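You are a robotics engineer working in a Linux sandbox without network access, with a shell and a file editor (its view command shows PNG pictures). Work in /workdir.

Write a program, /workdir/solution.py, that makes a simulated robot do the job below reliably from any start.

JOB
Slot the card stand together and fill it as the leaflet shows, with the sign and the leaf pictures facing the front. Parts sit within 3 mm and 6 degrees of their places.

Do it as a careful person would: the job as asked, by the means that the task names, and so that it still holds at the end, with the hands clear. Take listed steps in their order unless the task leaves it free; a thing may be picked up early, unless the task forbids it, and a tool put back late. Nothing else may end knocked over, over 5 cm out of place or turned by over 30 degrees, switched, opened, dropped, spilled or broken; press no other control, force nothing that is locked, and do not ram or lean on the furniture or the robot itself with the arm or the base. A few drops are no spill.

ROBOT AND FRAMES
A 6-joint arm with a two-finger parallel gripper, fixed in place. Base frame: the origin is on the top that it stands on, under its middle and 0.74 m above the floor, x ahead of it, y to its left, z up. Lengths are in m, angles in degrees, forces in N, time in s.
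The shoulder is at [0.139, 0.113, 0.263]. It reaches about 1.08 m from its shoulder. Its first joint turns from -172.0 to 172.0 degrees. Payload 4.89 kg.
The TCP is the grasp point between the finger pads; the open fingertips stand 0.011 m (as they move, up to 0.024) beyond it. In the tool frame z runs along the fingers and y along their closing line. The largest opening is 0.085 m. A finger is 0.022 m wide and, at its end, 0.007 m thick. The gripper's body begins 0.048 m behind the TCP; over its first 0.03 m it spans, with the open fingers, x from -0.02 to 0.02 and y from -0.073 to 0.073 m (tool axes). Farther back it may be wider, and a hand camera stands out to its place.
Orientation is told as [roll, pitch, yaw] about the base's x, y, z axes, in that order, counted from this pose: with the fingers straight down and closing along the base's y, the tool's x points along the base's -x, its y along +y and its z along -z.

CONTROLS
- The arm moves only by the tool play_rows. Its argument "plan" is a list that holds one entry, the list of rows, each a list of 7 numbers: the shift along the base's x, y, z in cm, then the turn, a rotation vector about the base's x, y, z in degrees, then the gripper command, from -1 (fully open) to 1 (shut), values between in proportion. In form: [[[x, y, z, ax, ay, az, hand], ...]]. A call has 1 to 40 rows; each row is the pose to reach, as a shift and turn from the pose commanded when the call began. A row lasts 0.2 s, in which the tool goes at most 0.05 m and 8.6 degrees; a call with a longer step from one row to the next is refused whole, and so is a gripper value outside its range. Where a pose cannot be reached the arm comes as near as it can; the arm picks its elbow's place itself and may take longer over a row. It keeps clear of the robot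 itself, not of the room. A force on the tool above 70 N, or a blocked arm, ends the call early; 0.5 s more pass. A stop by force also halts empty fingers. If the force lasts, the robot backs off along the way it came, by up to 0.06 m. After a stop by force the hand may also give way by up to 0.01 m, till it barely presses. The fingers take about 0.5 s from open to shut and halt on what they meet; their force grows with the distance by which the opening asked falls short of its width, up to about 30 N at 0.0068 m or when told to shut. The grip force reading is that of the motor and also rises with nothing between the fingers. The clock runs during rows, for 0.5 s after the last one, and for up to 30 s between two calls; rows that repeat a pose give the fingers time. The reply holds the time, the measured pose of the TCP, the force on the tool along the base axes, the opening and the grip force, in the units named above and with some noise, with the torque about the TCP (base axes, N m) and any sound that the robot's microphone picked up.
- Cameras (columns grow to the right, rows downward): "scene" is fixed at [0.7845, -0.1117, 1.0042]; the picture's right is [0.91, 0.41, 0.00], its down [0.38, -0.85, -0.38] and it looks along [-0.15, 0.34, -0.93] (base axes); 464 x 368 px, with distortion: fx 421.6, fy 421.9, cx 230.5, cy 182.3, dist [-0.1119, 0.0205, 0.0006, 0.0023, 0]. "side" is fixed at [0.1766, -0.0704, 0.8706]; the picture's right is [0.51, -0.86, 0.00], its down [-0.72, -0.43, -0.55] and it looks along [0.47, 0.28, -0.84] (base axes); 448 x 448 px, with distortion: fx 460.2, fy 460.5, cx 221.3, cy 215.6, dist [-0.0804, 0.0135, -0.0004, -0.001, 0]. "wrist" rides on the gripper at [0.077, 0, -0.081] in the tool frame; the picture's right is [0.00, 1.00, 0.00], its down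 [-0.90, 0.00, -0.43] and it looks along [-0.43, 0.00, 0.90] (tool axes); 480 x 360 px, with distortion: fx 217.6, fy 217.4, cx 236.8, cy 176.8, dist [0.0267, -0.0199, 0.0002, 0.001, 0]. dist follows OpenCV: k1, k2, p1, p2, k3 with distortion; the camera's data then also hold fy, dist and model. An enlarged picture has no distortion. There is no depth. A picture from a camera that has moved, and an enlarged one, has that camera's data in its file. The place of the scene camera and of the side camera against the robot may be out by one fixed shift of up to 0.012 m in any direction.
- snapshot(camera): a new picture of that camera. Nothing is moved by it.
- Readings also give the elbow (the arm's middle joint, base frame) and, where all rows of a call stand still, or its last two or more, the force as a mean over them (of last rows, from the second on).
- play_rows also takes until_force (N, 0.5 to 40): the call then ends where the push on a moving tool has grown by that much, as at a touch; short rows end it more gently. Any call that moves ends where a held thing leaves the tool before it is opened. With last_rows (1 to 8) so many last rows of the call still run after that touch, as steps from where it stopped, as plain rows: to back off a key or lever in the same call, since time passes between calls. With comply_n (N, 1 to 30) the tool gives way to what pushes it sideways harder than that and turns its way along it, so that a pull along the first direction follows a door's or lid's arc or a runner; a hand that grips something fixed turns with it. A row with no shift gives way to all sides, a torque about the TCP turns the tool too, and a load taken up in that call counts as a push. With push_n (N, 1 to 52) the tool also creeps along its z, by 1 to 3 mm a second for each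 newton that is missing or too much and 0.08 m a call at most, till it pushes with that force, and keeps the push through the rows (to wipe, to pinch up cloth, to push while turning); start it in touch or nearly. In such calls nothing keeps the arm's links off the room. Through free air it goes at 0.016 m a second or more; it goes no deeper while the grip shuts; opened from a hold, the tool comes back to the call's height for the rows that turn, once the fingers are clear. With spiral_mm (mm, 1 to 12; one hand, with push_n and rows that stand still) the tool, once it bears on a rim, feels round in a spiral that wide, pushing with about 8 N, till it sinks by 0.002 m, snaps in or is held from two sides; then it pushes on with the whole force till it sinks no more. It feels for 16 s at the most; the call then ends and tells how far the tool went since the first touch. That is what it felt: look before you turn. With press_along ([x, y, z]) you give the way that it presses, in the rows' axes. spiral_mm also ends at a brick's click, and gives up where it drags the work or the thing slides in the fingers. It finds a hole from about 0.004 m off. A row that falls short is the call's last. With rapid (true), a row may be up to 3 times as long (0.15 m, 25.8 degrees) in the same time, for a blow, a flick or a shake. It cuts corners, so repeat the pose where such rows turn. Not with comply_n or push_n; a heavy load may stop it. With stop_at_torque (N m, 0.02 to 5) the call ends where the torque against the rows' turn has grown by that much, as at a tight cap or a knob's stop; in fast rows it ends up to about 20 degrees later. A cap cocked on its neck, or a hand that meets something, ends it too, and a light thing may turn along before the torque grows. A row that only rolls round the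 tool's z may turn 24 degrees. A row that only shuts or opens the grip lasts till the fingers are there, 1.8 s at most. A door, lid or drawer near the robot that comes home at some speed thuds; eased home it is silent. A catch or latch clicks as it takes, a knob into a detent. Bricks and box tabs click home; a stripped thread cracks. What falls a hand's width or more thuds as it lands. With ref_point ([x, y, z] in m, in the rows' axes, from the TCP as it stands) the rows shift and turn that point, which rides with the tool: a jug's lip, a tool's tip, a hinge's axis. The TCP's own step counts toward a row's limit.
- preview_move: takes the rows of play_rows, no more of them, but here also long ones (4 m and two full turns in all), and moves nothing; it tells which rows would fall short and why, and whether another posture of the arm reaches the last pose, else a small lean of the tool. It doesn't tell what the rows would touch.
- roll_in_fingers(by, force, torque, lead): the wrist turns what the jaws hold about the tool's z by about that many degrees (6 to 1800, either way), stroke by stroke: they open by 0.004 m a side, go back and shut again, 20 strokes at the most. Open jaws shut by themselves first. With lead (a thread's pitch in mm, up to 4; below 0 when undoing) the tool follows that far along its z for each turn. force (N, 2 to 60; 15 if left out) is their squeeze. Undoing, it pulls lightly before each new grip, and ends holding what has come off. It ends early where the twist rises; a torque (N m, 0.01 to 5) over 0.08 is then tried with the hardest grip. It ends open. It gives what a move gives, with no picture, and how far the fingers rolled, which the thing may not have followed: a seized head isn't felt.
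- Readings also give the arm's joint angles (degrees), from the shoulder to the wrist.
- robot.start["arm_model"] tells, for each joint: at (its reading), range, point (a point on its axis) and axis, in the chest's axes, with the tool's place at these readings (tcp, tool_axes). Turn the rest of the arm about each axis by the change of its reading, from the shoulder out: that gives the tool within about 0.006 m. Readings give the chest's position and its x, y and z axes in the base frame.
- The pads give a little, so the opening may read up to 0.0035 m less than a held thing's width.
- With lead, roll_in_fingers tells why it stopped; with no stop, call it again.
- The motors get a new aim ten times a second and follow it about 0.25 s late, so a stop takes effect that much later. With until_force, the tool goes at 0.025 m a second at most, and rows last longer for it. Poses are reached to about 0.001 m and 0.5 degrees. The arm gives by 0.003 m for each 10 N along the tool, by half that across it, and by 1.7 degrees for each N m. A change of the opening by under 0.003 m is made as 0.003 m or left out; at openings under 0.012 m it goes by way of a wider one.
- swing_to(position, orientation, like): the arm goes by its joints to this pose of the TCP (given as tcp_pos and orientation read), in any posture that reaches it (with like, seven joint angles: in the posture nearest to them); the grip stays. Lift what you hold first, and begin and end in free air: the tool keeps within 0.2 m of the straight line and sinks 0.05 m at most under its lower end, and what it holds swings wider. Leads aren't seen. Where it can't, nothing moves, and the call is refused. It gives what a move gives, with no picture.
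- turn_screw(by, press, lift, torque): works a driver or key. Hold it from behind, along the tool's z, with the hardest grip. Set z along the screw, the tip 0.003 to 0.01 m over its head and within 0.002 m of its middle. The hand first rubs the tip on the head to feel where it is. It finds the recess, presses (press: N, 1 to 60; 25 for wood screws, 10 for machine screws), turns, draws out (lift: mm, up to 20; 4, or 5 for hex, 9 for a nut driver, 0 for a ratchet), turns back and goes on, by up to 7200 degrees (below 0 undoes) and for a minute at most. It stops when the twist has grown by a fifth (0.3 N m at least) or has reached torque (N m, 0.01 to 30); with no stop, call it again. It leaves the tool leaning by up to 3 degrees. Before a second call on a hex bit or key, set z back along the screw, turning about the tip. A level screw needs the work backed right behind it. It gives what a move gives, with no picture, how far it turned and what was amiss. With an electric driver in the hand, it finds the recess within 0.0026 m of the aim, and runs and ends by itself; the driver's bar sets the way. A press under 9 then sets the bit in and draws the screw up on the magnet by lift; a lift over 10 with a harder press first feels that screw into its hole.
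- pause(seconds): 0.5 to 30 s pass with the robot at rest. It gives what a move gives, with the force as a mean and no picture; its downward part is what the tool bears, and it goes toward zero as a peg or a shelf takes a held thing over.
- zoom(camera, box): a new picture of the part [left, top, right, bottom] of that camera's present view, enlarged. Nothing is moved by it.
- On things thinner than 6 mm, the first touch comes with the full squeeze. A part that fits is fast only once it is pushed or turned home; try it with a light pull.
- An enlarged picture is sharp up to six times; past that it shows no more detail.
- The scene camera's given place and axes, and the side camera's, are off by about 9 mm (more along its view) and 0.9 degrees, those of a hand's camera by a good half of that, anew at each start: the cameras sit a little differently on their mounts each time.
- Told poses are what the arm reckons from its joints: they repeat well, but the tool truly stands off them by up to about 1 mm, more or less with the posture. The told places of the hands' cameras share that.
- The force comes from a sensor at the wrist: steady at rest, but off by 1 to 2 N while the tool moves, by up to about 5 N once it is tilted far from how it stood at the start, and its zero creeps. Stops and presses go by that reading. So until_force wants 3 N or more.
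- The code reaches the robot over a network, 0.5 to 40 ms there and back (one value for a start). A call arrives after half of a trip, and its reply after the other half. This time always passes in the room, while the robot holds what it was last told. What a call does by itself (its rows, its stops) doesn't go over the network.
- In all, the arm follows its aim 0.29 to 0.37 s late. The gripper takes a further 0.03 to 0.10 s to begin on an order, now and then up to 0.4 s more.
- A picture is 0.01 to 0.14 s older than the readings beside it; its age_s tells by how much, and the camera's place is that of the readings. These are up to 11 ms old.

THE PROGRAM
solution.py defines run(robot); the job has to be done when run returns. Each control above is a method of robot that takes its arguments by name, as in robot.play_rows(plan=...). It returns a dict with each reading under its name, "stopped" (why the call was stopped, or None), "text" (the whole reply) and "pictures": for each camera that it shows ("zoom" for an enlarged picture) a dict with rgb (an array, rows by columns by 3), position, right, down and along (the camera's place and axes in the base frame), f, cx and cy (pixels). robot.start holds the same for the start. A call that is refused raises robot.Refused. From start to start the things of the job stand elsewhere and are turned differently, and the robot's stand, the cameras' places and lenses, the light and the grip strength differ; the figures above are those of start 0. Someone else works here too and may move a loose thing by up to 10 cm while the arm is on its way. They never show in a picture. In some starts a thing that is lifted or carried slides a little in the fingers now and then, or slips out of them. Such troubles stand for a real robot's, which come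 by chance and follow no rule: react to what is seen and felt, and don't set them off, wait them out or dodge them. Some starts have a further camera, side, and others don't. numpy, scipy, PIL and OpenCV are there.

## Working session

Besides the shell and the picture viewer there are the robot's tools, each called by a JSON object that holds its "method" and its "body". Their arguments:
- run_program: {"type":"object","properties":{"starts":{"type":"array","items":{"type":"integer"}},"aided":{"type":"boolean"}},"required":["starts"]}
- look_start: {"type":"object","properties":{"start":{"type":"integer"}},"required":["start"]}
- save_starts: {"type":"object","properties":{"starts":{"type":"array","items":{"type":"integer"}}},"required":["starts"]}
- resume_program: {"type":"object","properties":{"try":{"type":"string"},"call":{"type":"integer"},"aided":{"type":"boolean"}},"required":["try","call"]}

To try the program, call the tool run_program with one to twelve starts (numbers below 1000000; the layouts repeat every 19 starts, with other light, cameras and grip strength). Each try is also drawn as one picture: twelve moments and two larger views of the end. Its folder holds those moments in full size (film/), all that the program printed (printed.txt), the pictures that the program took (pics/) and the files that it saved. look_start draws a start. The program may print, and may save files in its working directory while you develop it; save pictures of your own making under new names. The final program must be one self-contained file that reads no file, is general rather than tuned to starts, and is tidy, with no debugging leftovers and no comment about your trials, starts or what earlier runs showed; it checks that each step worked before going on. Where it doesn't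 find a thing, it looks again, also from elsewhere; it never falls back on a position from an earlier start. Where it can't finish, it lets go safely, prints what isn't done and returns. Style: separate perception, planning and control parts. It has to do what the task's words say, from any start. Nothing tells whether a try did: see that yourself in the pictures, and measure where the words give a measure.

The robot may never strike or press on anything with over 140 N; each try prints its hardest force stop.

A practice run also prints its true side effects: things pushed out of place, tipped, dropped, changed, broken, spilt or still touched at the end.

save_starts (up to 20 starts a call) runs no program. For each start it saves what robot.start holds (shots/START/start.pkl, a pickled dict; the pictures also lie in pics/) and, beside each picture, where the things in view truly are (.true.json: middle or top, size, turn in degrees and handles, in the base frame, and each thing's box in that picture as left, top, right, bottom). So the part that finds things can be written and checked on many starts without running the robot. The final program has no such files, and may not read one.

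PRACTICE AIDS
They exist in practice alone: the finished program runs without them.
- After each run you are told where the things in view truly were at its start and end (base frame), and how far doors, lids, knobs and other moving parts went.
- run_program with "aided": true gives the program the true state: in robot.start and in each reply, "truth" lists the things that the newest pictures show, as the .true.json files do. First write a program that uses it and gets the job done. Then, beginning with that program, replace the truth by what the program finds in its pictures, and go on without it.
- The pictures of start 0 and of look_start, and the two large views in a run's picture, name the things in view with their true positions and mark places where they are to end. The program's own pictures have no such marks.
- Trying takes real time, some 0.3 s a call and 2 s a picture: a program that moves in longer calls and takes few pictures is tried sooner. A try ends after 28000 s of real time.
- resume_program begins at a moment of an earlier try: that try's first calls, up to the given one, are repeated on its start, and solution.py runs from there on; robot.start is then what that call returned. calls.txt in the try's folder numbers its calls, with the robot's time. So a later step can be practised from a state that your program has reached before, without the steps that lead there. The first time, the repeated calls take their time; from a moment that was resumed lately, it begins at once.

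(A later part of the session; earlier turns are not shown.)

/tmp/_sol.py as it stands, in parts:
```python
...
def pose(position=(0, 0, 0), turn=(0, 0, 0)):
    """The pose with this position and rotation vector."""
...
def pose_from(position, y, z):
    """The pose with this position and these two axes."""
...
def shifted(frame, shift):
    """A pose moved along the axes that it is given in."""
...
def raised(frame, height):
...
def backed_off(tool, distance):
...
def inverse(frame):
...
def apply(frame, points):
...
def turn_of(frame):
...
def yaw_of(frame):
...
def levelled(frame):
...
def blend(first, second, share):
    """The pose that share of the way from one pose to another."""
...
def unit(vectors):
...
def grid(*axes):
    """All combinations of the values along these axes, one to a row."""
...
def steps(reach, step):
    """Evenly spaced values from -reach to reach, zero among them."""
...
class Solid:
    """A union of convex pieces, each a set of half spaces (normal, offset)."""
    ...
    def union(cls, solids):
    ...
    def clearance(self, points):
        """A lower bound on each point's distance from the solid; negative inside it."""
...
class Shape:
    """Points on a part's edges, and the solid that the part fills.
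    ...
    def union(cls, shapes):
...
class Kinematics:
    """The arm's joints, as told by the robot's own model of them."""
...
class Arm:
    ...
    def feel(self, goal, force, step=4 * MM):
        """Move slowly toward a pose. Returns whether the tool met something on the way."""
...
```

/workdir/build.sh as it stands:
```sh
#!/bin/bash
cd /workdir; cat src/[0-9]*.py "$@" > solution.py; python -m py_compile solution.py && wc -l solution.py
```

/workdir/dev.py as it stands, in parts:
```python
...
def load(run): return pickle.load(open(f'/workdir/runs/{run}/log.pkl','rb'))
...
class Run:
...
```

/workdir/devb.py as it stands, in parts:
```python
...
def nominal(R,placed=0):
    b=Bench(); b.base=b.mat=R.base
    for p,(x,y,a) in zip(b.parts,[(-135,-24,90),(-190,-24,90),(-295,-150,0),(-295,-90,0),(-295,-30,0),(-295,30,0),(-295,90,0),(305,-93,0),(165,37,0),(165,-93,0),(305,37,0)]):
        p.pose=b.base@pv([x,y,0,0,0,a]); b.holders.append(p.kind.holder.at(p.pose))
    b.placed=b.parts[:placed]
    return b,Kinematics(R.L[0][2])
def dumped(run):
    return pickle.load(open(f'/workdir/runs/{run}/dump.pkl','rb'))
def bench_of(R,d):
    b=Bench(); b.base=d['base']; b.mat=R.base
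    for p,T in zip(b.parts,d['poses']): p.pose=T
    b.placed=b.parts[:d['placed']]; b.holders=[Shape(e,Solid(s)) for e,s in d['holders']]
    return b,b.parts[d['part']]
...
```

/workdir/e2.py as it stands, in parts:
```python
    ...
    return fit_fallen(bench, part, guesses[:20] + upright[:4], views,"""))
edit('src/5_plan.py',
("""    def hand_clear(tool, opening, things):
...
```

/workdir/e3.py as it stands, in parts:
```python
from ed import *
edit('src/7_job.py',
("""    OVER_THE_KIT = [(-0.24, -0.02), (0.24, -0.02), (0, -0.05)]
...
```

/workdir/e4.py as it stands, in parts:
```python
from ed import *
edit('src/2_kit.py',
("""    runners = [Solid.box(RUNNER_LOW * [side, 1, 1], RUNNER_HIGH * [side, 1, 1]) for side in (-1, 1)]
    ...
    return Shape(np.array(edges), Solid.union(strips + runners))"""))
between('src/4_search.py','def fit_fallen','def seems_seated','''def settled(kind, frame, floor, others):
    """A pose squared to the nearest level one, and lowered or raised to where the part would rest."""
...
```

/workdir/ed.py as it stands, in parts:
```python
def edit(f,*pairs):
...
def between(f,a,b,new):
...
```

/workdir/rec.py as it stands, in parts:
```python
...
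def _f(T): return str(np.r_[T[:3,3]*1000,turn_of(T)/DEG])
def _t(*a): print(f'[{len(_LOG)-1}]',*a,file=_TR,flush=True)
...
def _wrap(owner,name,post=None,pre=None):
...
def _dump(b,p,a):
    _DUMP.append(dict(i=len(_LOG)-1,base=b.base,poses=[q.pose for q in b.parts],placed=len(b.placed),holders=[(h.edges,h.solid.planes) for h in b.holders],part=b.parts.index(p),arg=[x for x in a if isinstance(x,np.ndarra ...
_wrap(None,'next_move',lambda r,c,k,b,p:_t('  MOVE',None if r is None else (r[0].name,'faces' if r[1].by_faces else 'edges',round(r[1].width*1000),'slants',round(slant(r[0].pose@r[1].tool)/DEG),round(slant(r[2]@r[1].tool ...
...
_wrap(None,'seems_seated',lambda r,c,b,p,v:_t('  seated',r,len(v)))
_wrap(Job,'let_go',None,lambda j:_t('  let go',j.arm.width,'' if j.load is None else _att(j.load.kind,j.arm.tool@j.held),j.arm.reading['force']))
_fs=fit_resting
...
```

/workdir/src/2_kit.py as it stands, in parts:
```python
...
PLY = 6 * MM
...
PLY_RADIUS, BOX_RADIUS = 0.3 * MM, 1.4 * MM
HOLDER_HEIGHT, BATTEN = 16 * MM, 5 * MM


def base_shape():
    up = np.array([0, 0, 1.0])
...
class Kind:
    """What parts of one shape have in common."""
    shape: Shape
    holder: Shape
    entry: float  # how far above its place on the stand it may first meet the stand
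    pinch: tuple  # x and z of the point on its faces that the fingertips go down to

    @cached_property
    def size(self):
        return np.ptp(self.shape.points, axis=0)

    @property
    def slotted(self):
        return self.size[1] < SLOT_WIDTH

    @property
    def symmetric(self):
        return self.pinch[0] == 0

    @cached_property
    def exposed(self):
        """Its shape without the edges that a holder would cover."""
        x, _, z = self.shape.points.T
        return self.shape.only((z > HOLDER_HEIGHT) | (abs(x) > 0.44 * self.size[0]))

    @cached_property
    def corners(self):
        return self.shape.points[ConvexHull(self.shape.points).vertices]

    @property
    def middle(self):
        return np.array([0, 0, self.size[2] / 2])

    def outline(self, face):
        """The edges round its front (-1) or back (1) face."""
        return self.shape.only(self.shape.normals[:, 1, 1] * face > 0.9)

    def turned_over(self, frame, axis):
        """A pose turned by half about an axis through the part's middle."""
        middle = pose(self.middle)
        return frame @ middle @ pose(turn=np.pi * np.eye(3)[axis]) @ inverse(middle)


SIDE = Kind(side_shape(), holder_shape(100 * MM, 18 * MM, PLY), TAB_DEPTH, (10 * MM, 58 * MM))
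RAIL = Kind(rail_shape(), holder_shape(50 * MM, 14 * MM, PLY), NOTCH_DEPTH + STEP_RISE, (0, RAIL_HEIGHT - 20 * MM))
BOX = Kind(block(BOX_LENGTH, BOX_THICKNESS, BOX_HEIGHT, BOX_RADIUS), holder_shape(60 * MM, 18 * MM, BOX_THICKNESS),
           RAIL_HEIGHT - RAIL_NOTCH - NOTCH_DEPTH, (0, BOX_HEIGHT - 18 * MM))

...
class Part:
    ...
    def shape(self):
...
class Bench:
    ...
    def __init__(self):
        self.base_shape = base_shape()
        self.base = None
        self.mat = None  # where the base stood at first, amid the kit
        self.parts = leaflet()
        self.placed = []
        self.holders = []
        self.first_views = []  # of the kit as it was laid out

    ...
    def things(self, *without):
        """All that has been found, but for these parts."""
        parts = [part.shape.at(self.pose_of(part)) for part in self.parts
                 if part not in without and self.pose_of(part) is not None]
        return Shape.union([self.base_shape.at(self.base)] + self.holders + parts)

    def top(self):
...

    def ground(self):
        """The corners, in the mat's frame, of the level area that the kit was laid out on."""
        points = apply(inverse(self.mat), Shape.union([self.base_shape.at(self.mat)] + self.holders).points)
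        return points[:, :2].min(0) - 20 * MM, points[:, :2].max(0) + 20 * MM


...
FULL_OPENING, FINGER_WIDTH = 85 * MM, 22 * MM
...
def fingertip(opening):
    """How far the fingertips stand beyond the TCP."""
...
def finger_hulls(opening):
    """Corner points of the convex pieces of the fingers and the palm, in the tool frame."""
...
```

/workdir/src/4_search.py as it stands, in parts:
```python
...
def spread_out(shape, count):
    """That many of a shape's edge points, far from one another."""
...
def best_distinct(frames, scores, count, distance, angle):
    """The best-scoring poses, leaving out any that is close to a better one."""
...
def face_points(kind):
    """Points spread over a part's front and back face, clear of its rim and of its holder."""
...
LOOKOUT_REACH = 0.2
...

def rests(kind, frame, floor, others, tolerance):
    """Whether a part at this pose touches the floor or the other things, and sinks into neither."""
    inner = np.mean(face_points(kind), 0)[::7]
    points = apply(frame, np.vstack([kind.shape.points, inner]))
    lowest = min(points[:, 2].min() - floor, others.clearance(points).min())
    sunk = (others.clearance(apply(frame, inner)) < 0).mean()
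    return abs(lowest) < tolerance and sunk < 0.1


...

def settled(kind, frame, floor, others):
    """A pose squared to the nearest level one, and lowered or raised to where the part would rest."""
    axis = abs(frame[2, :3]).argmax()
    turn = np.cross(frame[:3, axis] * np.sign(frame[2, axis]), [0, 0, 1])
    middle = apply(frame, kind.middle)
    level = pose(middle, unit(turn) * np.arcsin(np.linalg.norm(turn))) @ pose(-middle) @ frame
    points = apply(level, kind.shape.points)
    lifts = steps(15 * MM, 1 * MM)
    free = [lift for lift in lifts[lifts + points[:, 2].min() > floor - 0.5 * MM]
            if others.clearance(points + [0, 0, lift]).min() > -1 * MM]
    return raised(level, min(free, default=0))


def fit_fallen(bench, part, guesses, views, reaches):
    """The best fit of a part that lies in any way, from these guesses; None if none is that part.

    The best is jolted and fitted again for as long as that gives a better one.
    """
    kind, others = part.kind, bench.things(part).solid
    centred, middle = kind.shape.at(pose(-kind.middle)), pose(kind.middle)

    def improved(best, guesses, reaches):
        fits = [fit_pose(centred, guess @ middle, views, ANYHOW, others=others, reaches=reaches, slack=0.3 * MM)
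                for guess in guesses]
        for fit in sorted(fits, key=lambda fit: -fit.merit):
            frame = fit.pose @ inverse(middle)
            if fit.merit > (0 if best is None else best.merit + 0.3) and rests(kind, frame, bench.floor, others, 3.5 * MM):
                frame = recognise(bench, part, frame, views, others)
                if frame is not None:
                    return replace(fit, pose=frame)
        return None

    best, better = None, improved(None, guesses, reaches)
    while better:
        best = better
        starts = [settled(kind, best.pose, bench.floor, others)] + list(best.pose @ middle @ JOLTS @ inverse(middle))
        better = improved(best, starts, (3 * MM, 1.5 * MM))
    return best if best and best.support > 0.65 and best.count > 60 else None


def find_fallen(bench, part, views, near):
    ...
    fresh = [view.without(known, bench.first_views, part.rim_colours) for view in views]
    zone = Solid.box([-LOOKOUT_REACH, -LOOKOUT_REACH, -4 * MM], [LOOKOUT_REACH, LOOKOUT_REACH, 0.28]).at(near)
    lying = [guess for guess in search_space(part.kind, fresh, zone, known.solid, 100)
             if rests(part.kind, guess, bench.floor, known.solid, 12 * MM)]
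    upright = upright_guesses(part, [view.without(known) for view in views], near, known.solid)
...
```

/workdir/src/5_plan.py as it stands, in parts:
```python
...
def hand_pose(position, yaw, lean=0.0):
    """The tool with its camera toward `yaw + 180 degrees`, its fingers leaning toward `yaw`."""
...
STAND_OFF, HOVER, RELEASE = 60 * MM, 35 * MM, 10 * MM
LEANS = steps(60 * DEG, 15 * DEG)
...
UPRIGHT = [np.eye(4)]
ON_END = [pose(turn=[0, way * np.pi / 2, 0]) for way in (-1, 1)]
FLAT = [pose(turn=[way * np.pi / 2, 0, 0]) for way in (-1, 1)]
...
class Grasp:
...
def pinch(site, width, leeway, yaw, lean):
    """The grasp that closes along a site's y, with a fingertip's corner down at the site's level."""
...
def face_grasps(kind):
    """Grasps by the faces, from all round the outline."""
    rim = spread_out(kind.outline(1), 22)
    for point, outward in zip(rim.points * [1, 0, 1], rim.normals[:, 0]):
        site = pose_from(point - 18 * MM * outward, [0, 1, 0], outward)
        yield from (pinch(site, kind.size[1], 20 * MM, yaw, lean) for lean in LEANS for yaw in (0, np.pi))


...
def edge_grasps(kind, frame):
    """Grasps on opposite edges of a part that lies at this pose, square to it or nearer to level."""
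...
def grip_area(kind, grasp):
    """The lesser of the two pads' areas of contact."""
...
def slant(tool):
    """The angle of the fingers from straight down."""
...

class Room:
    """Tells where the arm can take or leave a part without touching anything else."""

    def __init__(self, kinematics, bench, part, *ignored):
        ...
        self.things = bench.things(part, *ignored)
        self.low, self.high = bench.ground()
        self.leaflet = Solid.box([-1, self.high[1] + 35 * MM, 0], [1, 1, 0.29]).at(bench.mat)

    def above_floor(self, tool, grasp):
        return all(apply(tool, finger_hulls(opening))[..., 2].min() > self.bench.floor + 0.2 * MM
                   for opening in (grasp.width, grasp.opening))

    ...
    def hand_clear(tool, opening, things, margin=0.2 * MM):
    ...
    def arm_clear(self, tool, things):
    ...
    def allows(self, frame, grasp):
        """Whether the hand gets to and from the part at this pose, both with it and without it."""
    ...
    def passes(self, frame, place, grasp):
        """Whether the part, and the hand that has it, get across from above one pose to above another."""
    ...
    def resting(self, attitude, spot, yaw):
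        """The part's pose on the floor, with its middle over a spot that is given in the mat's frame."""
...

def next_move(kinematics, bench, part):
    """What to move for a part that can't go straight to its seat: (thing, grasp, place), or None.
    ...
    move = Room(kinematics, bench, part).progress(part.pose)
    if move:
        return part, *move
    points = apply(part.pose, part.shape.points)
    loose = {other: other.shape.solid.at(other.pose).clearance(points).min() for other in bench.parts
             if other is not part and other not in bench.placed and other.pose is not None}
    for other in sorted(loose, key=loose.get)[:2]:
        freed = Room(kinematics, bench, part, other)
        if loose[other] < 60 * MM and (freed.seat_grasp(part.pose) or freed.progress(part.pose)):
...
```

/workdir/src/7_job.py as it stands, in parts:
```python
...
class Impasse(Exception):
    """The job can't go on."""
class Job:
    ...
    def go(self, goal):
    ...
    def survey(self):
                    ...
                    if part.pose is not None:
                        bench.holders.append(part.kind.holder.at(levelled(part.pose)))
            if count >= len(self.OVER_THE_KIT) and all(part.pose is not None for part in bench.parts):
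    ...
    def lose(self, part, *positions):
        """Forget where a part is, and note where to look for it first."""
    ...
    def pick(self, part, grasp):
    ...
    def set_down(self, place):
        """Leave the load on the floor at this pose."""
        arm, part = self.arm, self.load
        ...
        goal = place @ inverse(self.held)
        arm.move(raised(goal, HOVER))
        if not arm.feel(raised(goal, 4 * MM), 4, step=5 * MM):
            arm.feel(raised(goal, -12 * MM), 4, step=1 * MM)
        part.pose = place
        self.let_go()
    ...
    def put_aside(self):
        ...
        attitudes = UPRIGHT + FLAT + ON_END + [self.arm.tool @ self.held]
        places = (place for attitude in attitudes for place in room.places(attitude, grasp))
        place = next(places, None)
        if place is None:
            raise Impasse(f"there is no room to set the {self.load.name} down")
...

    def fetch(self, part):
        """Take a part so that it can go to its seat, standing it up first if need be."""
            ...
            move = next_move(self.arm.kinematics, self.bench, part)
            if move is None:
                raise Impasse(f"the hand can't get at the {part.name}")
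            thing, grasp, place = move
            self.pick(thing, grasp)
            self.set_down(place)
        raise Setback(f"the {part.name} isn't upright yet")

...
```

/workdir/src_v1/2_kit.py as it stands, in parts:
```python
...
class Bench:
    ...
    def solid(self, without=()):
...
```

```bash
cd /workdir && cat ed.py && cat > e5.py <<'E'
from ed import *
edit('src/2_kit.py',
("""HOLDER_HEIGHT, BATTEN = 16 * MM, 5 * MM
""","""HOLDER_HEIGHT, BATTEN = 16 * MM, 5 * MM
BOARD_LOW, BOARD_HIGH = np.array([[-380, -188], [380, 142]]) * MM  # round the base as it is delivered
BOARD_THICKNESS = 9 * MM
"""),
("""        self.holders = []
""","""        self.holders = []  # for each, the kind of part that it takes and its pose
"""),
("""        return Shape.union([self.base_shape.at(self.base)] + self.holders + parts)
""","""        holders = [kind.holder.at(frame) for kind, frame in self.holders]
        return Shape.union([self.base_shape.at(self.base)] + holders + parts)
"""))
between('src/2_kit.py','    def ground(self):','\n\n\n# =====',
'''    def on_board(self, points, margin=0.0):
        """Which points lie over the kit's board, by that margin inside its rim."""
        flat = apply(inverse(self.mat), points)[..., :2]
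        return ((flat > BOARD_LOW + margin) & (flat < BOARD_HIGH - margin)).all(-1)

    def altitudes(self, points, margin=0.0):
        """How high these points are above the board, or above the table beside it."""
        return points[..., 2] - self.floor + BOARD_THICKNESS * ~self.on_board(points, margin)''')

edit('src/4_search.py',
('''def rests(kind, frame, floor, others, tolerance):
    """Whether a part at this pose touches the floor or the other things, and sinks into neither."""
    inner = np.mean(face_points(kind), 0)[::7]
    points = apply(frame, np.vstack([kind.shape.points, inner]))
    lowest = min(points[:, 2].min() - floor, others.clearance(points).min())
''','''def rests(bench, kind, frame, others, tolerance):
    """Whether a part at this pose touches the ground or the other things, and sinks into neither."""
    inner = np.mean(face_points(kind), 0)[::7]
    points = apply(frame, np.vstack([kind.shape.points, inner]))
    lowest = min(bench.altitudes(points, 3 * MM).min(), others.clearance(points).min())
'''),
('def settled(kind, frame, floor, others):','def settled(bench, kind, frame, others):'),
('lifts[lifts + points[:, 2].min() > floor - 0.5 * MM]','lifts[lifts + bench.altitudes(points).min() > -0.5 * MM]'),
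('rests(kind, frame, bench.floor, others, 3.5 * MM)','rests(bench, kind, frame, others, 3.5 * MM)'),
('settled(kind, best.pose, bench.floor, others)','settled(bench, kind, best.pose, others)'),
('[-LOOKOUT_REACH, -LOOKOUT_REACH, -4 * MM]','[-LOOKOUT_REACH, -LOOKOUT_REACH, -13 * MM]'),
('rests(part.kind, guess, bench.floor, known.solid, 12 * MM)','rests(bench, part.kind, guess, known.solid, 12 * MM)'))

edit('src/5_plan.py',
('''    """Grasps by the faces, from all round the outline."""
    rim = spread_out(kind.outline(1), 22)
    for point, outward in zip(rim.points * [1, 0, 1], rim.normals[:, 0]):
        site = pose_from(point - 18 * MM * outward, [0, 1, 0], outward)
        yield from (pinch(site, kind.size[1], 20 * MM, yaw, lean) for lean in LEANS for yaw in (0, np.pi))
''','''    """Grasps by the faces from all round the outline: deep ones, and shallow ones for narrow gaps."""
    rim = spread_out(kind.outline(1), 22)
    for depth, leeway in np.array([[18, 20], [8, 8]]) * MM:
        for point, outward in zip(rim.points * [1, 0, 1], rim.normals[:, 0]):
            site = pose_from(point - depth * outward, [0, 1, 0], outward)
            yield from (pinch(site, kind.size[1], leeway, yaw, lean) for lean in LEANS for yaw in (0, np.pi))
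'''),
('''class Room:
''','''def tipping(kind, grasp, frame):
    """How hard a part that is left standing on the board is tipped as the opening fingers draw back."""
    tool = frame @ grasp.tool
    drawback = (fingertip(grasp.width) - fingertip(grasp.width + MM)) / MM
    height = (apply(tool, [0, 0, fingertip(grasp.width)]) - apply(frame, kind.corners))[:, 2].max()
    standing = abs(frame[2, 1]) < 0.5
    return standing * drawback * abs(tool[:3, 2] @ frame[:3, 1]) / max(height, 20 * MM) * PLY / kind.size[1]


class Room:
'''),
('''        self.low, self.high = bench.ground()
        self.leaflet = Solid.box([-1, self.high[1] + 35 * MM, 0], [1, 1, 0.29]).at(bench.mat)
''','''        self.leaflet = Solid.box([-1, BOARD_HIGH[1] + 10 * MM, 0], [1, 1, 0.29]).at(bench.mat)
'''),
('''        return all(apply(tool, finger_hulls(opening))[..., 2].min() > self.bench.floor + 0.2 * MM
''','''        return all(self.bench.altitudes(apply(tool, finger_hulls(opening)), -10 * MM).min() > 0.2 * MM
'''))
between('src/5_plan.py','    @cached_property\n    def spots(self):','def next_move(',
'''    @cached_property
    def spots(self):
        """The roomiest spots on the board, in the mat's frame."""
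        spots = grid(*(np.arange(low + 40 * MM, high - 40 * MM, 10 * MM) for low, high in zip(BOARD_LOW, BOARD_HIGH)))
        taken = apply(inverse(self.bench.mat), self.things.points[::3])[:, :2]
        room = np.minimum(np.linalg.norm(spots[:, None] - taken, axis=2).min(1),
                          np.minimum(spots - BOARD_LOW, BOARD_HIGH - spots).min(1) - 25 * MM)
        room *= self.things.solid.clearance(apply(self.bench.mat, np.c_[spots, np.full(len(spots), 20 * MM)])) > 12 * MM
        frames = best_distinct(np.array([pose([*spot, 0]) for spot in spots]), room, 24, 35 * MM, np.pi)
        return [frame[:2, 3] for frame in frames]

    @lru_cache(maxsize=20)
    def vacancies(self, attitude):
        """Poses at which the part, turned by this vector, has room on the board even if it topples."""
        found = []
        for spot, yaw in itertools.product(self.spots, np.arange(0, 360, 30) * DEG):
            frame = self.resting(pose(turn=attitude), spot, yaw)
            points = apply(frame, self.kind.shape.points[::3])
            shadow = points * [1, 1, 0] + [0, 0, self.bench.floor + 12 * MM]
            middle = apply(frame, self.kind.middle)
            toppled = middle + np.outer([-1, 1], frame[:3, 1]) * (middle[2] - self.bench.floor)
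            if (self.bench.on_board(np.vstack([points, toppled]), 5 * MM).all()
                    and self.things.solid.clearance(np.vstack([points, shadow])).min() > 12 * MM):
                found.append(frame)
        return found

    def on_board(self, attitude):
        return self.vacancies(tuple(turn_of(attitude)))

    def in_holders(self, attitude):
        """Poses at which the part stands in an empty holder of its kind."""
        frames = (frame @ pose(turn=[0, 0, yaw]) @ attitude for kind, frame in self.bench.holders
                  if kind is self.kind for yaw in (0, np.pi))
        return [frame for frame in frames if self.things.solid.clearance(apply(frame, self.kind.shape.points)).min() > 0]

    def options(self, frame, attitudes):
        """Pairs of a grasp at this pose and an attitude to leave the part in, the safest first."""
        rated = []
        for grasp in itertools.chain(face_grasps(self.kind), edge_grasps(self.kind, frame)):
            tool = frame @ grasp.tool
            ends = [(self.resting(attitude, [0, 0], 0), attitude) for attitude in attitudes
                    if slant(tool) < 76 * DEG and slant(attitude @ grasp.tool) < 76 * DEG]
            ends = [(end, attitude) for end, attitude in ends if self.above_floor(end @ grasp.tool, grasp)]
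            area = grip_area(self.kind, grasp) if ends and self.above_floor(tool, grasp) else 0
            if area > 18 * MM ** 2:
                lever = np.linalg.norm(apply(grasp.tool, [0, 0, fingertip(grasp.width)]) - self.kind.middle)
                cost = 8 * MM / np.sqrt(area) * (1.5 + lever / (40 * MM)) + slant(tool) ** 2
                rated += [(cost + slant(end @ grasp.tool) ** 2 + tipping(self.kind, grasp, end) ** 2, grasp, attitude)
                          for end, attitude in ends]
        return ((grasp, attitude) for _, grasp, attitude in sorted(rated, key=lambda entry: entry[0])
                if self.allows(frame, grasp))

    def moves(self, frame, attitudes, places):
        """Pairs of a grasp at this pose and one of the places for an attitude, with no place twice."""
        offered = []
        for grasp, attitude in itertools.islice(self.options(frame, attitudes), 24):
            fresh = (place for place in places(attitude) if not any(np.allclose(place, other) for other in offered))
            for place in itertools.islice((place for place in fresh if self.allows(place, grasp)), 12):
                if self.passes(frame, place, grasp):
                    offered.append(place)
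                    yield grasp, place

    def move(self, frame, attitudes, useful=lambda place: True, places=None):
        moves = itertools.islice(self.moves(frame, attitudes, places or self.on_board), 30)
        return next((move for move in moves if useful(move[1])), None)

    def stand_up(self, frame):
        """A move that leaves the part upright and ready to be taken to its seat, or None.

        A side hardly stands on its tapered tabs, so it goes into a holder where that can be done.
        """
        return ((self.kind is SIDE and self.move(frame, UPRIGHT, self.seat_grasp, self.in_holders))
                or self.move(frame, UPRIGHT, self.seat_grasp))

    def progress(self, frame):
        """A move that stands the part up, or else makes that easier; or None."""
        ends = ON_END if self.kind.symmetric else ON_END[1:]
        return (self.stand_up(frame) or self.move(frame, ends, self.stand_up)
                or self.move(frame, FLAT) or self.move(frame, [frame]))

    def free_run(self, frame, direction):
        """How far the part can slide that way without meeting anything or nearing the board's rim."""
        points, middle = apply(frame, self.kind.shape.points[::2]), apply(frame, self.kind.middle)
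        least = min(self.things.solid.clearance(points).min(), 0) - 1.5 * MM
        for distance in np.arange(5, 80, 5) * MM:
            if (self.things.solid.clearance(points + distance * direction).min() < least
                    or not self.bench.on_board(middle + (distance + 50 * MM) * direction, -5 * MM)):
                return max(distance - 10 * MM, 0)
        return distance

    def shove(self, frame):
        """The tool's poses before and after a push of its shut fingers that slides the part into the open."""
        points, middle = apply(frame, self.kind.shape.points), apply(frame, self.kind.middle)
        everything, rated = Shape.union([self.things, self.kind.shape.at(frame)]), []
        for heading in np.arange(0, 360, 22.5) * DEG + yaw_of(self.bench.mat):
            along, aside = pose(turn=[0, 0, heading])[:3, :2].T
            run, inline = self.free_run(frame, along), points[abs((points - middle) @ aside) < 10 * MM]
            if run > 15 * MM and len(inline):
                room = np.minimum(self.things.solid.clearance(points + run * along), 30 * MM).mean()
                rated.append((room + run / 10, heading, along, run, inline[(inline @ (along + [0, 0, 0.3])).argmin()]))
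        for _, heading, along, run, contact in sorted(rated, key=lambda entry: -entry[0]):
            for depth, turn, lean in grid(np.array([5, 2, -1.5]) * MM, steps(np.pi, np.pi / 2)[1:], [0, 20 * DEG, -20 * DEG]):
                tips = hand_pose(contact - 20 * MM * along - [0, 0, depth], heading + turn, lean)
                start = backed_off(raised(tips, FINGER_WIDTH / 2 * abs(np.sin(lean))), fingertip(0))
                path = [shifted(start, share * (run + 10 * MM) * along) for share in np.linspace(0, 1, 7)]
                if (all(self.above_floor(tool, Grasp(tool, 0, 0)) and self.hand_clear(tool, 0, self.things) for tool in path)
                        and all(self.hand_clear(raised(start, lift * MM), 0, everything, 1.5 * MM) for lift in (0, 15, 30, 60))
                        and all(self.arm_clear(tool, everything) for tool in (start, path[-1], raised(start, STAND_OFF)))):
                    return start, path[-1]
        return None


''')

edit('src/7_job.py',
('bench.holders.append(part.kind.holder.at(levelled(part.pose)))','bench.holders.append((part.kind, levelled(part.pose)))'),
('''        """Leave the load on the floor at this pose."""''','''        """Leave the load at this pose. Where it bears too high, as on a holder, try a little aside."""'''),
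('''        arm.move(raised(goal, HOVER))
        if not arm.feel(raised(goal, 4 * MM), 4, step=5 * MM):
            arm.feel(raised(goal, -12 * MM), 4, step=1 * MM)
''','''        for aside in np.array([0, 2, -2, 4, -4]) * MM:
            target = shifted(goal, aside * place[:3, 1])
            arm.move(raised(target, HOVER))
            if not arm.feel(raised(target, 4 * MM), 4, step=5 * MM):
                arm.feel(raised(target, -12 * MM), 4, step=1 * MM)
            if arm.tool[2, 3] < goal[2, 3] + 12 * MM:
                break
'''),
('''        places = (place for attitude in attitudes for place in room.places(attitude, grasp))
        place = next(places, None)
''','''        places = [place for attitude in attitudes for place in room.on_board(attitude)]
        places = (room.in_holders(np.eye(4)) if self.load.kind is SIDE else []) + places
        place = next((place for place in places if room.allows(place, grasp)), None)
'''),
('''    def fetch(self, part):''','''    def shove(self, part):
        """Slide a part that the hand can't get at into the open."""
        arm, push = self.arm, self.room(part).shove(part.pose)
        if push is None:
            raise Impasse(f"the hand can't get at the {part.name}")
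        start, end = push
        arm.opening = 0
        self.go(raised(start, STAND_OFF))
        self.lose(part)
        if not arm.feel(start, 6, step=5 * MM):
            arm.feel(end, 8)
        arm.move(raised(blend(arm.tool, start, 0.1), STAND_OFF))

    def fetch(self, part):'''),
('''            if move is None:
                raise Impasse(f"the hand can't get at the {part.name}")
            thing, grasp, place = move
            self.pick(thing, grasp)
            self.set_down(place)
''','''            if move:
                thing, grasp, place = move
                self.pick(thing, grasp)
                self.set_down(place)
            else:
                self.shove(part)
'''))
edit('rec.py',("holders=[(h.edges,h.solid.planes) for h in b.holders]","homes=[([SIDE,RAIL,BOX].index(k),T) for k,T in b.holders]"),
("_wrap(Job,'let_go'","_wrap(Room,'shove',lambda r,c,*a:_t('  SHOVE',None if r is None else (_f(r[0]),(r[1]-r[0])[:3,3]*1000)))\n_wrap(Job,'let_go'"))
edit('devb.py',("b.holders.append(p.kind.holder.at(p.pose))","b.holders.append((p.kind,p.pose))"),
("b.holders=[Shape(e,Solid(s)) for e,s in d['holders']]","b.holders=[([SIDE,RAIL,BOX][k],T) for k,T in d['homes']] if 'homes' in d else [_home(e) for e,s in d['holders']]"),
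("def bench_of(","""def _home(e):
    for k in (SIDE,RAIL,BOX):
        if len(k.holder.points)==len(e):
            A,B=k.holder.points,e[:,0]; r,err=Rotation.align_vectors(B-B.mean(0),A-A.mean(0))
            if err<1e-4: T=pose(turn=r.as_rotvec()); T[:3,3]=B.mean(0)-r.apply(A.mean(0)); return k,T
def bench_of("""))
E
python e5.py && python -c "
from devb import *
print([ (e@[1,0,0,0])[2] for e in ON_END])" && python t39.py 017_start29:97 && python t32.py 017_start33 017_start35 017_start37 017_start34
```

```text
def edit(f,*pairs):
    s=open(f).read()
    for a,b in pairs:
        assert s.count(a)==1,(f,a,s.count(a))
        s=s.replace(a,b)
    open(f,'w').write(s)
def between(f,a,b,new):
    s=open(f).read(); i=s.index(a); j=len(s) if b is None else s.index(b,i)
    open(f,'w').write(s[:i]+new+s[j:])
[np.float64(1.0), np.float64(-1.0)]
017_start29 97 sign rail [-0.24 -0.02  0.  ] (np.float64(0.79), 422, array([463.32,  47.05,  18.86]), array([-0.04,  0.92, -0.4 ])) 7
017_start33 85 left stepped side [-104.56    5.67   27.16] [ 0.   -0.97 -0.24] -> ('left stepped side', 'edges', 52, 61, 30, 72, array([-170., -118.,   65.]), array([-1.,  0.,  0.])) 36.1
017_start35 297 red card box [153.   -60.69  39.04] [ 0. -0.  1.] -> ('red card box', 'faces', 15, 0, 0, 146, array([159.75, -26.56,  38.96]), array([0., 0., 1.])) 2.0
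017_start37 61 right stepped side [21.29 -7.73 33.03] [-0.  1.  0.] -> ('right stepped side', 'edges', 37, 15, 75, 29, array([170., -48.,  66.]), array([0., 0., 1.])) 4.4
017_start37 94 right stepped side [144.02 -69.1   25.22] [ 0.02 -0.94  0.34] -> ('right stepped side', 'faces', 6, 70, 0, 76, array([-134.97,  -22.37,   65.88]), array([ 0., -0.,  1.])) 1.5
017_start37 167 right stepped side [145.37  10.06  24.75] [-0.    0.94  0.35] -> ('yellow card box', 'faces', 15, 1, 0, 351, array([-150.,   72.,   39.]), array([0., 0., 1.])) 12.5
017_start37 254 left stepped side [-192.15  -10.14   45.06] [ 0.   -0.91  0.41] -> ('left stepped side', 'edges', 37, 36, 30, 97, array([-135.34,  -22.4 ,   65.75]), array([-0.,  0.,  1.])) 1.8
017_start37 287 left stepped side [173.97 -87.53  18.83] [0.   0.97 0.25] -> ('left stepped side', 'edges', 63, 45, 30, 20, array([-135.34,  -22.4 ,   65.75]), array([ 0., -0.,  1.])) 1.9
017_start37 307 left stepped side [166.44 -48.04   3.22] [-0.  1.  0.] -> ('red card box', 'faces', 15, 15, 15, 284, array([  99.62, -118.04,   38.87]), array([0., 0., 1.])) 10.0
017_start34 241 plain rail 3 [-295.28   -2.06   16.87] [ 0.    1.   -0.01] -> ('plain rail 3', 'edges', 60, 45, 45, 124, array([229.46, -24.16,  67.88]), array([-1.,  0.,  0.])) 11.5
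017_start34 263 plain rail 3 [-279.85    1.49   17.5 ] [ 0.  1. -0.] -> ('plain rail 3', 'edges', 60, 45, 45, 88, array([229.46, -24.16,  67.88]), array([1., 0., 0.])) 3.8
017_start34 302 plain rail 3 [-158.95  -91.39   17.73] [-0.14  0.98 -0.17] -> ('plain rail 3', 'edges', 60, 52, 30, 135, array([229.46, -24.16,  67.88]), array([-1.,  0.,  0.])) 11.6
017_start34 324 plain rail 3 [-108.94 -129.91   68.18] [-1. -0. -0.] -> ('plain rail 3', 'faces', 6, 45, 45, 292, array([-219.45, -119.45,   29.88]), array([0., 0., 1.])) 1.9
```

```bash
cd /workdir && cat > t47.py <<'E'
from devb import *
import sys
for run in sys.argv[1:]:
    R=Run(run); K=Kinematics(R.L[0][2]); seen=set()
    for d in dumped(run):
        b,p=bench_of(R,d)
        if p.pose is None or d['arg']: continue
        t=time.time(); r=Room(K,b,p).shove(p.pose)
        print(run,d['i'],p.name,apply(inverse(b.base)@p.pose,p.kind.middle)*1000,p.pose[2,:3],'->',r and (apply(inverse(b.base)@r[0],[0,0,fingertip(0)])*1000,round(slant(r[0])/DEG),(r[1]-r[0])[:3,3]*1000),round(time.time()-t,1),flush=True)
E
python t47.py 017_start33 017_start35 017_start37 017_start34 017_start36 016_start31 016_start32 016_start33
```

```text
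017_start33 85 left stepped side [-104.56    5.67   27.16] [ 0.   -0.97 -0.24] -> (array([-61.21, -77.54,  34.45]), 20, array([-34.24,  77.8 ,   0.  ])) 0.3
017_start35 297 red card box [153.   -60.69  39.04] [ 0. -0.  1.] -> None 0.3
017_start37 61 right stepped side [21.29 -7.73 33.03] [-0.  1.  0.] -> (array([-22.74,  76.74,  31.51]), 0, array([ 32.55, -78.52,   0.  ])) 0.4
017_start37 94 right stepped side [144.02 -69.1   25.22] [ 0.02 -0.94  0.34] -> (array([ 45.12, -99.66,  46.  ]), 20, array([55.43, 22.98,  0.  ])) 0.1
017_start37 110 right stepped side [144.02 -69.1   25.22] [ 0.02 -0.94  0.34] -> (array([ 45.12, -99.66,  46.  ]), 20, array([55.43, 22.98,  0.  ])) 0.2
017_start37 133 right stepped side [144.02 -69.1   25.22] [ 0.02 -0.94  0.34] -> (array([ 45.12, -99.66,  46.  ]), 20, array([55.43, 22.98,  0.  ])) 0.2
017_start37 167 right stepped side [145.37  10.06  24.75] [-0.    0.94  0.35] -> None 0.4
017_start37 189 right stepped side [145.37  10.06  24.75] [-0.    0.94  0.35] -> (array([114.76, -87.78,   2.08]), 0, array([32.5 , 78.54,  0.  ])) 0.2
017_start37 254 left stepped side [-192.15  -10.14   45.06] [ 0.   -0.91  0.41] -> (array([-185.37,  -53.79,   44.01]), 20, array([-0.03, 85.  ,  0.  ])) 0.3
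017_start37 287 left stepped side [173.97 -87.53  18.83] [0.   0.97 0.25] -> (array([ 183.7 , -133.46,   20.55]), 0, array([-0.03, 85.  ,  0.  ])) 0.3
017_start37 307 left stepped side [166.44 -48.04   3.22] [-0.  1.  0.] -> (array([122.76, -50.9 ,   1.79]), 0, array([25.  ,  0.01,  0.  ])) 0.1
017_start37 330 left stepped side [166.44 -48.04   3.22] [-0.  1.  0.] -> (array([122.76, -50.9 ,   1.79]), 0, array([60.  ,  0.02,  0.  ])) 0.2
017_start34 241 plain rail 3 [-295.28   -2.06   16.87] [ 0.    1.   -0.01] -> (array([-287.67,   48.34,   19.34]), 20, array([ -2.42, -84.97,   0.  ])) 0.2
017_start34 263 plain rail 3 [-279.85    1.49   17.5 ] [ 0.  1. -0.] -> (array([-251.62,   52.24,   19.87]), 20, array([-34.75, -77.57,   0.  ])) 0.2
017_start34 302 plain rail 3 [-158.95  -91.39   17.73] [-0.14  0.98 -0.17] -> (array([-217.72,  -24.86,   21.69]), 0, array([ 58.37, -61.79,   0.  ])) 0.2
017_start34 324 plain rail 3 [-108.94 -129.91   68.18] [-1. -0. -0.] -> None 1.3
017_start36 240 plain rail 3 [-24.39  32.42 131.17] [ 0.  -0.8  0.6] -> (array([  1.99,  76.57, 142.01]), 0, array([-33.45, -78.14,   0.  ])) 0.3
017_start36 360 yellow card box [202.92   7.36  54.37] [-1.  0.  0.] -> None 0.7
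017_start36 383 yellow card box [-111.17 -131.59   53.64] [-1. -0.  0.] -> None 1.1
017_start36 412 yellow card box [-109.16 -128.55   53.96] [-1. -0.  0.] -> None 1.2
016_start31 61 right stepped side [64.44 -0.16 32.82] [-0.    1.    0.01] -> (array([ 76.32, -42.35,  32.92]), 0, array([-32.51,  78.54,   0.  ])) 0.3
016_start31 81 right stepped side [177.4  -25.6   64.85] [-1.  0.  0.] -> None 0.6
016_start31 301 plain rail 4 [-19.59   1.23 131.93] [ 0.01  0.73 -0.68] -> (array([-28.75,  45.32, 151.55]), 0, array([ -0.02, -85.  ,   0.  ])) 0.3
016_start31 322 plain rail 4 [-111.17 -127.87   67.98] [-1. -0. -0.] -> None 1.4
016_start32 287 red card box [146.61 -11.69  46.61] [-0.65 -0.76  0.06] -> (array([182.43,  52.94,  83.01]), 20, array([-13.59, -32.25,   0.  ])) 0.4
016_start32 309 red card box [-112.98 -125.65   53.61] [-1.  0.  0.] -> None 1.2
016_start33 185 plain rail 2 [-294.51  -58.87   17.39] [-0.  1. -0.] -> (array([-285.62,   -8.8 ,   15.95]), 0, array([  2.03, -84.98,   0.  ])) 0.2
016_start33 218 plain rail 2 [-277.53  -91.9    16.95] [-0.  1. -0.] -> (array([-363.17,  -64.93,   15.48]), 0, array([ 79.28, -30.64,   0.  ])) 0.3
016_start33 338 red card box [186.18 -34.94  12.49] [0.   1.   0.06] -> None 0.3
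016_start33 361 red card box [186.18 -34.94  12.49] [0.   1.   0.06] -> (array([105.94, -68.  ,   7.63]), 20, array([27.43, 12.14,  0.  ])) 0.2
```

```bash
cd /workdir && cat > e6.py <<'E'
from ed import *
between('src/5_plan.py','    def free_run(self','def next_move(','''    def free_run(self, frame, direction):
        """How far the part can slide that way without meeting anything or nearing the board's rim."""
        points, middle = apply(frame, self.kind.shape.points[::2]), apply(frame, self.kind.middle)
        least = min(self.things.solid.clearance(points).min(), 0) - 1.5 * MM
        for distance in np.arange(5, 65, 5) * MM:
            if (self.things.solid.clearance(points + distance * direction).min() < least
                    or not self.bench.on_board(middle + (distance + 45 * MM) * direction)):
                return max(distance - 10 * MM, 0)
        return distance

    def slides(self, frame):
        """Shifts that the part has room for, those that bring it farthest into the open first."""
        points = apply(frame, self.kind.shape.points)
        directions = [self.bench.mat[:3, :2] @ [np.cos(turn), np.sin(turn)] for turn in np.arange(0, 360, 22.5) * DEG]
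        shifts = [direction * self.free_run(frame, direction) for direction in directions]
        return sorted((shift for shift in shifts if np.linalg.norm(shift) > 15 * MM), reverse=True, key=lambda shift:
                      np.minimum(self.things.solid.clearance(points + shift), 30 * MM).mean() + np.linalg.norm(shift) / 10)

    def shove(self, frame):
        """The tool's poses before and after a push by its shut fingers that slides the part; or None."""
        points, middle = apply(frame, self.kind.shape.points), apply(frame, self.kind.middle)
        everything = Shape.union([self.things, self.kind.shape.at(frame)])
        choices = grid([0.3, -0.3], np.array([5, 2, -1.5]) * MM, np.arange(4) * np.pi / 2, [0, 20 * DEG, -20 * DEG])
        for shift, (slope, depth, turn, lean) in itertools.product(self.slides(frame), choices):
            along = unit(shift)
            aside = abs((points - middle) @ np.cross(along, [0, 0, 1]))
            contact = points[(points @ (along + [0, 0, slope]) + (aside > 10 * MM)).argmin()]
            site = pose(contact - 20 * MM * along - [0, 0, depth])
            push = pinch(site, 0, 0, np.arctan2(along[1], along[0]) + turn, lean)
            path = [shifted(push.tool, share * (shift + 10 * MM * along)) for share in np.linspace(0, 1, 7)]
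            descent = [raised(push.tool, share * STAND_OFF) for share in (0, 0.25, 0.5, 1)]
            if (all(self.above_floor(tool, push) and self.hand_clear(tool, 0, self.things) for tool in path)
                    and all(self.hand_clear(tool, 0, everything, 1.5 * MM) for tool in descent)
                    and all(self.arm_clear(tool, everything) for tool in (path[0], path[-1], descent[-1]))):
                return path[0], path[-1]
        return None


''')
E
python e6.py; python t47.py 017_start35 017_start37 017_start34 017_start36 016_start33 | cut -c1-200 | grep -c None;  python t47.py 017_start35 016_start33 | cut -c1-200
cat >> drop.py <<'E'
_nm=next_move; _SH=set()
def next_move(k,b,p):
    if SHOVE and p not in _SH and Room(k,b,p).shove(p.pose):
        _SH.add(p); return None
    return _nm(k,b,p)
SHOVE=True
E
./build.sh rec.py drop.py
```

```text
2
017_start35 297 red card box [153.   -60.69  39.04] [ 0. -0.  1.] -> (array([ 95.66, -75.79,  79.73]), 20, array([64.82, 26.43,  0.  ])) 0.3
016_start33 185 plain rail 2 [-294.51  -58.87   17.39] [-0.  1. -0.] -> (array([-239.76,  -14.42,   21.91]), 0, array([-48.3 , -50.66,   0.  ])) 0.4
016_start33 218 plain rail 2 [-277.53  -91.9    16.95] [-0.  1. -0.] -> (array([-363.17,  -64.93,   15.48]), 0, array([ 65.29, -25.24,   0.  ])) 0.3
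016_start33 338 red card box [186.18 -34.94  12.49] [0.   1.   0.06] -> None 0.7
016_start33 361 red card box [186.18 -34.94  12.49] [0.   1.   0.06] -> (array([108.32, -44.23,  22.86]), 0, array([49.99,  1.19,  0.  ])) 0.3
2220 solution.py
```

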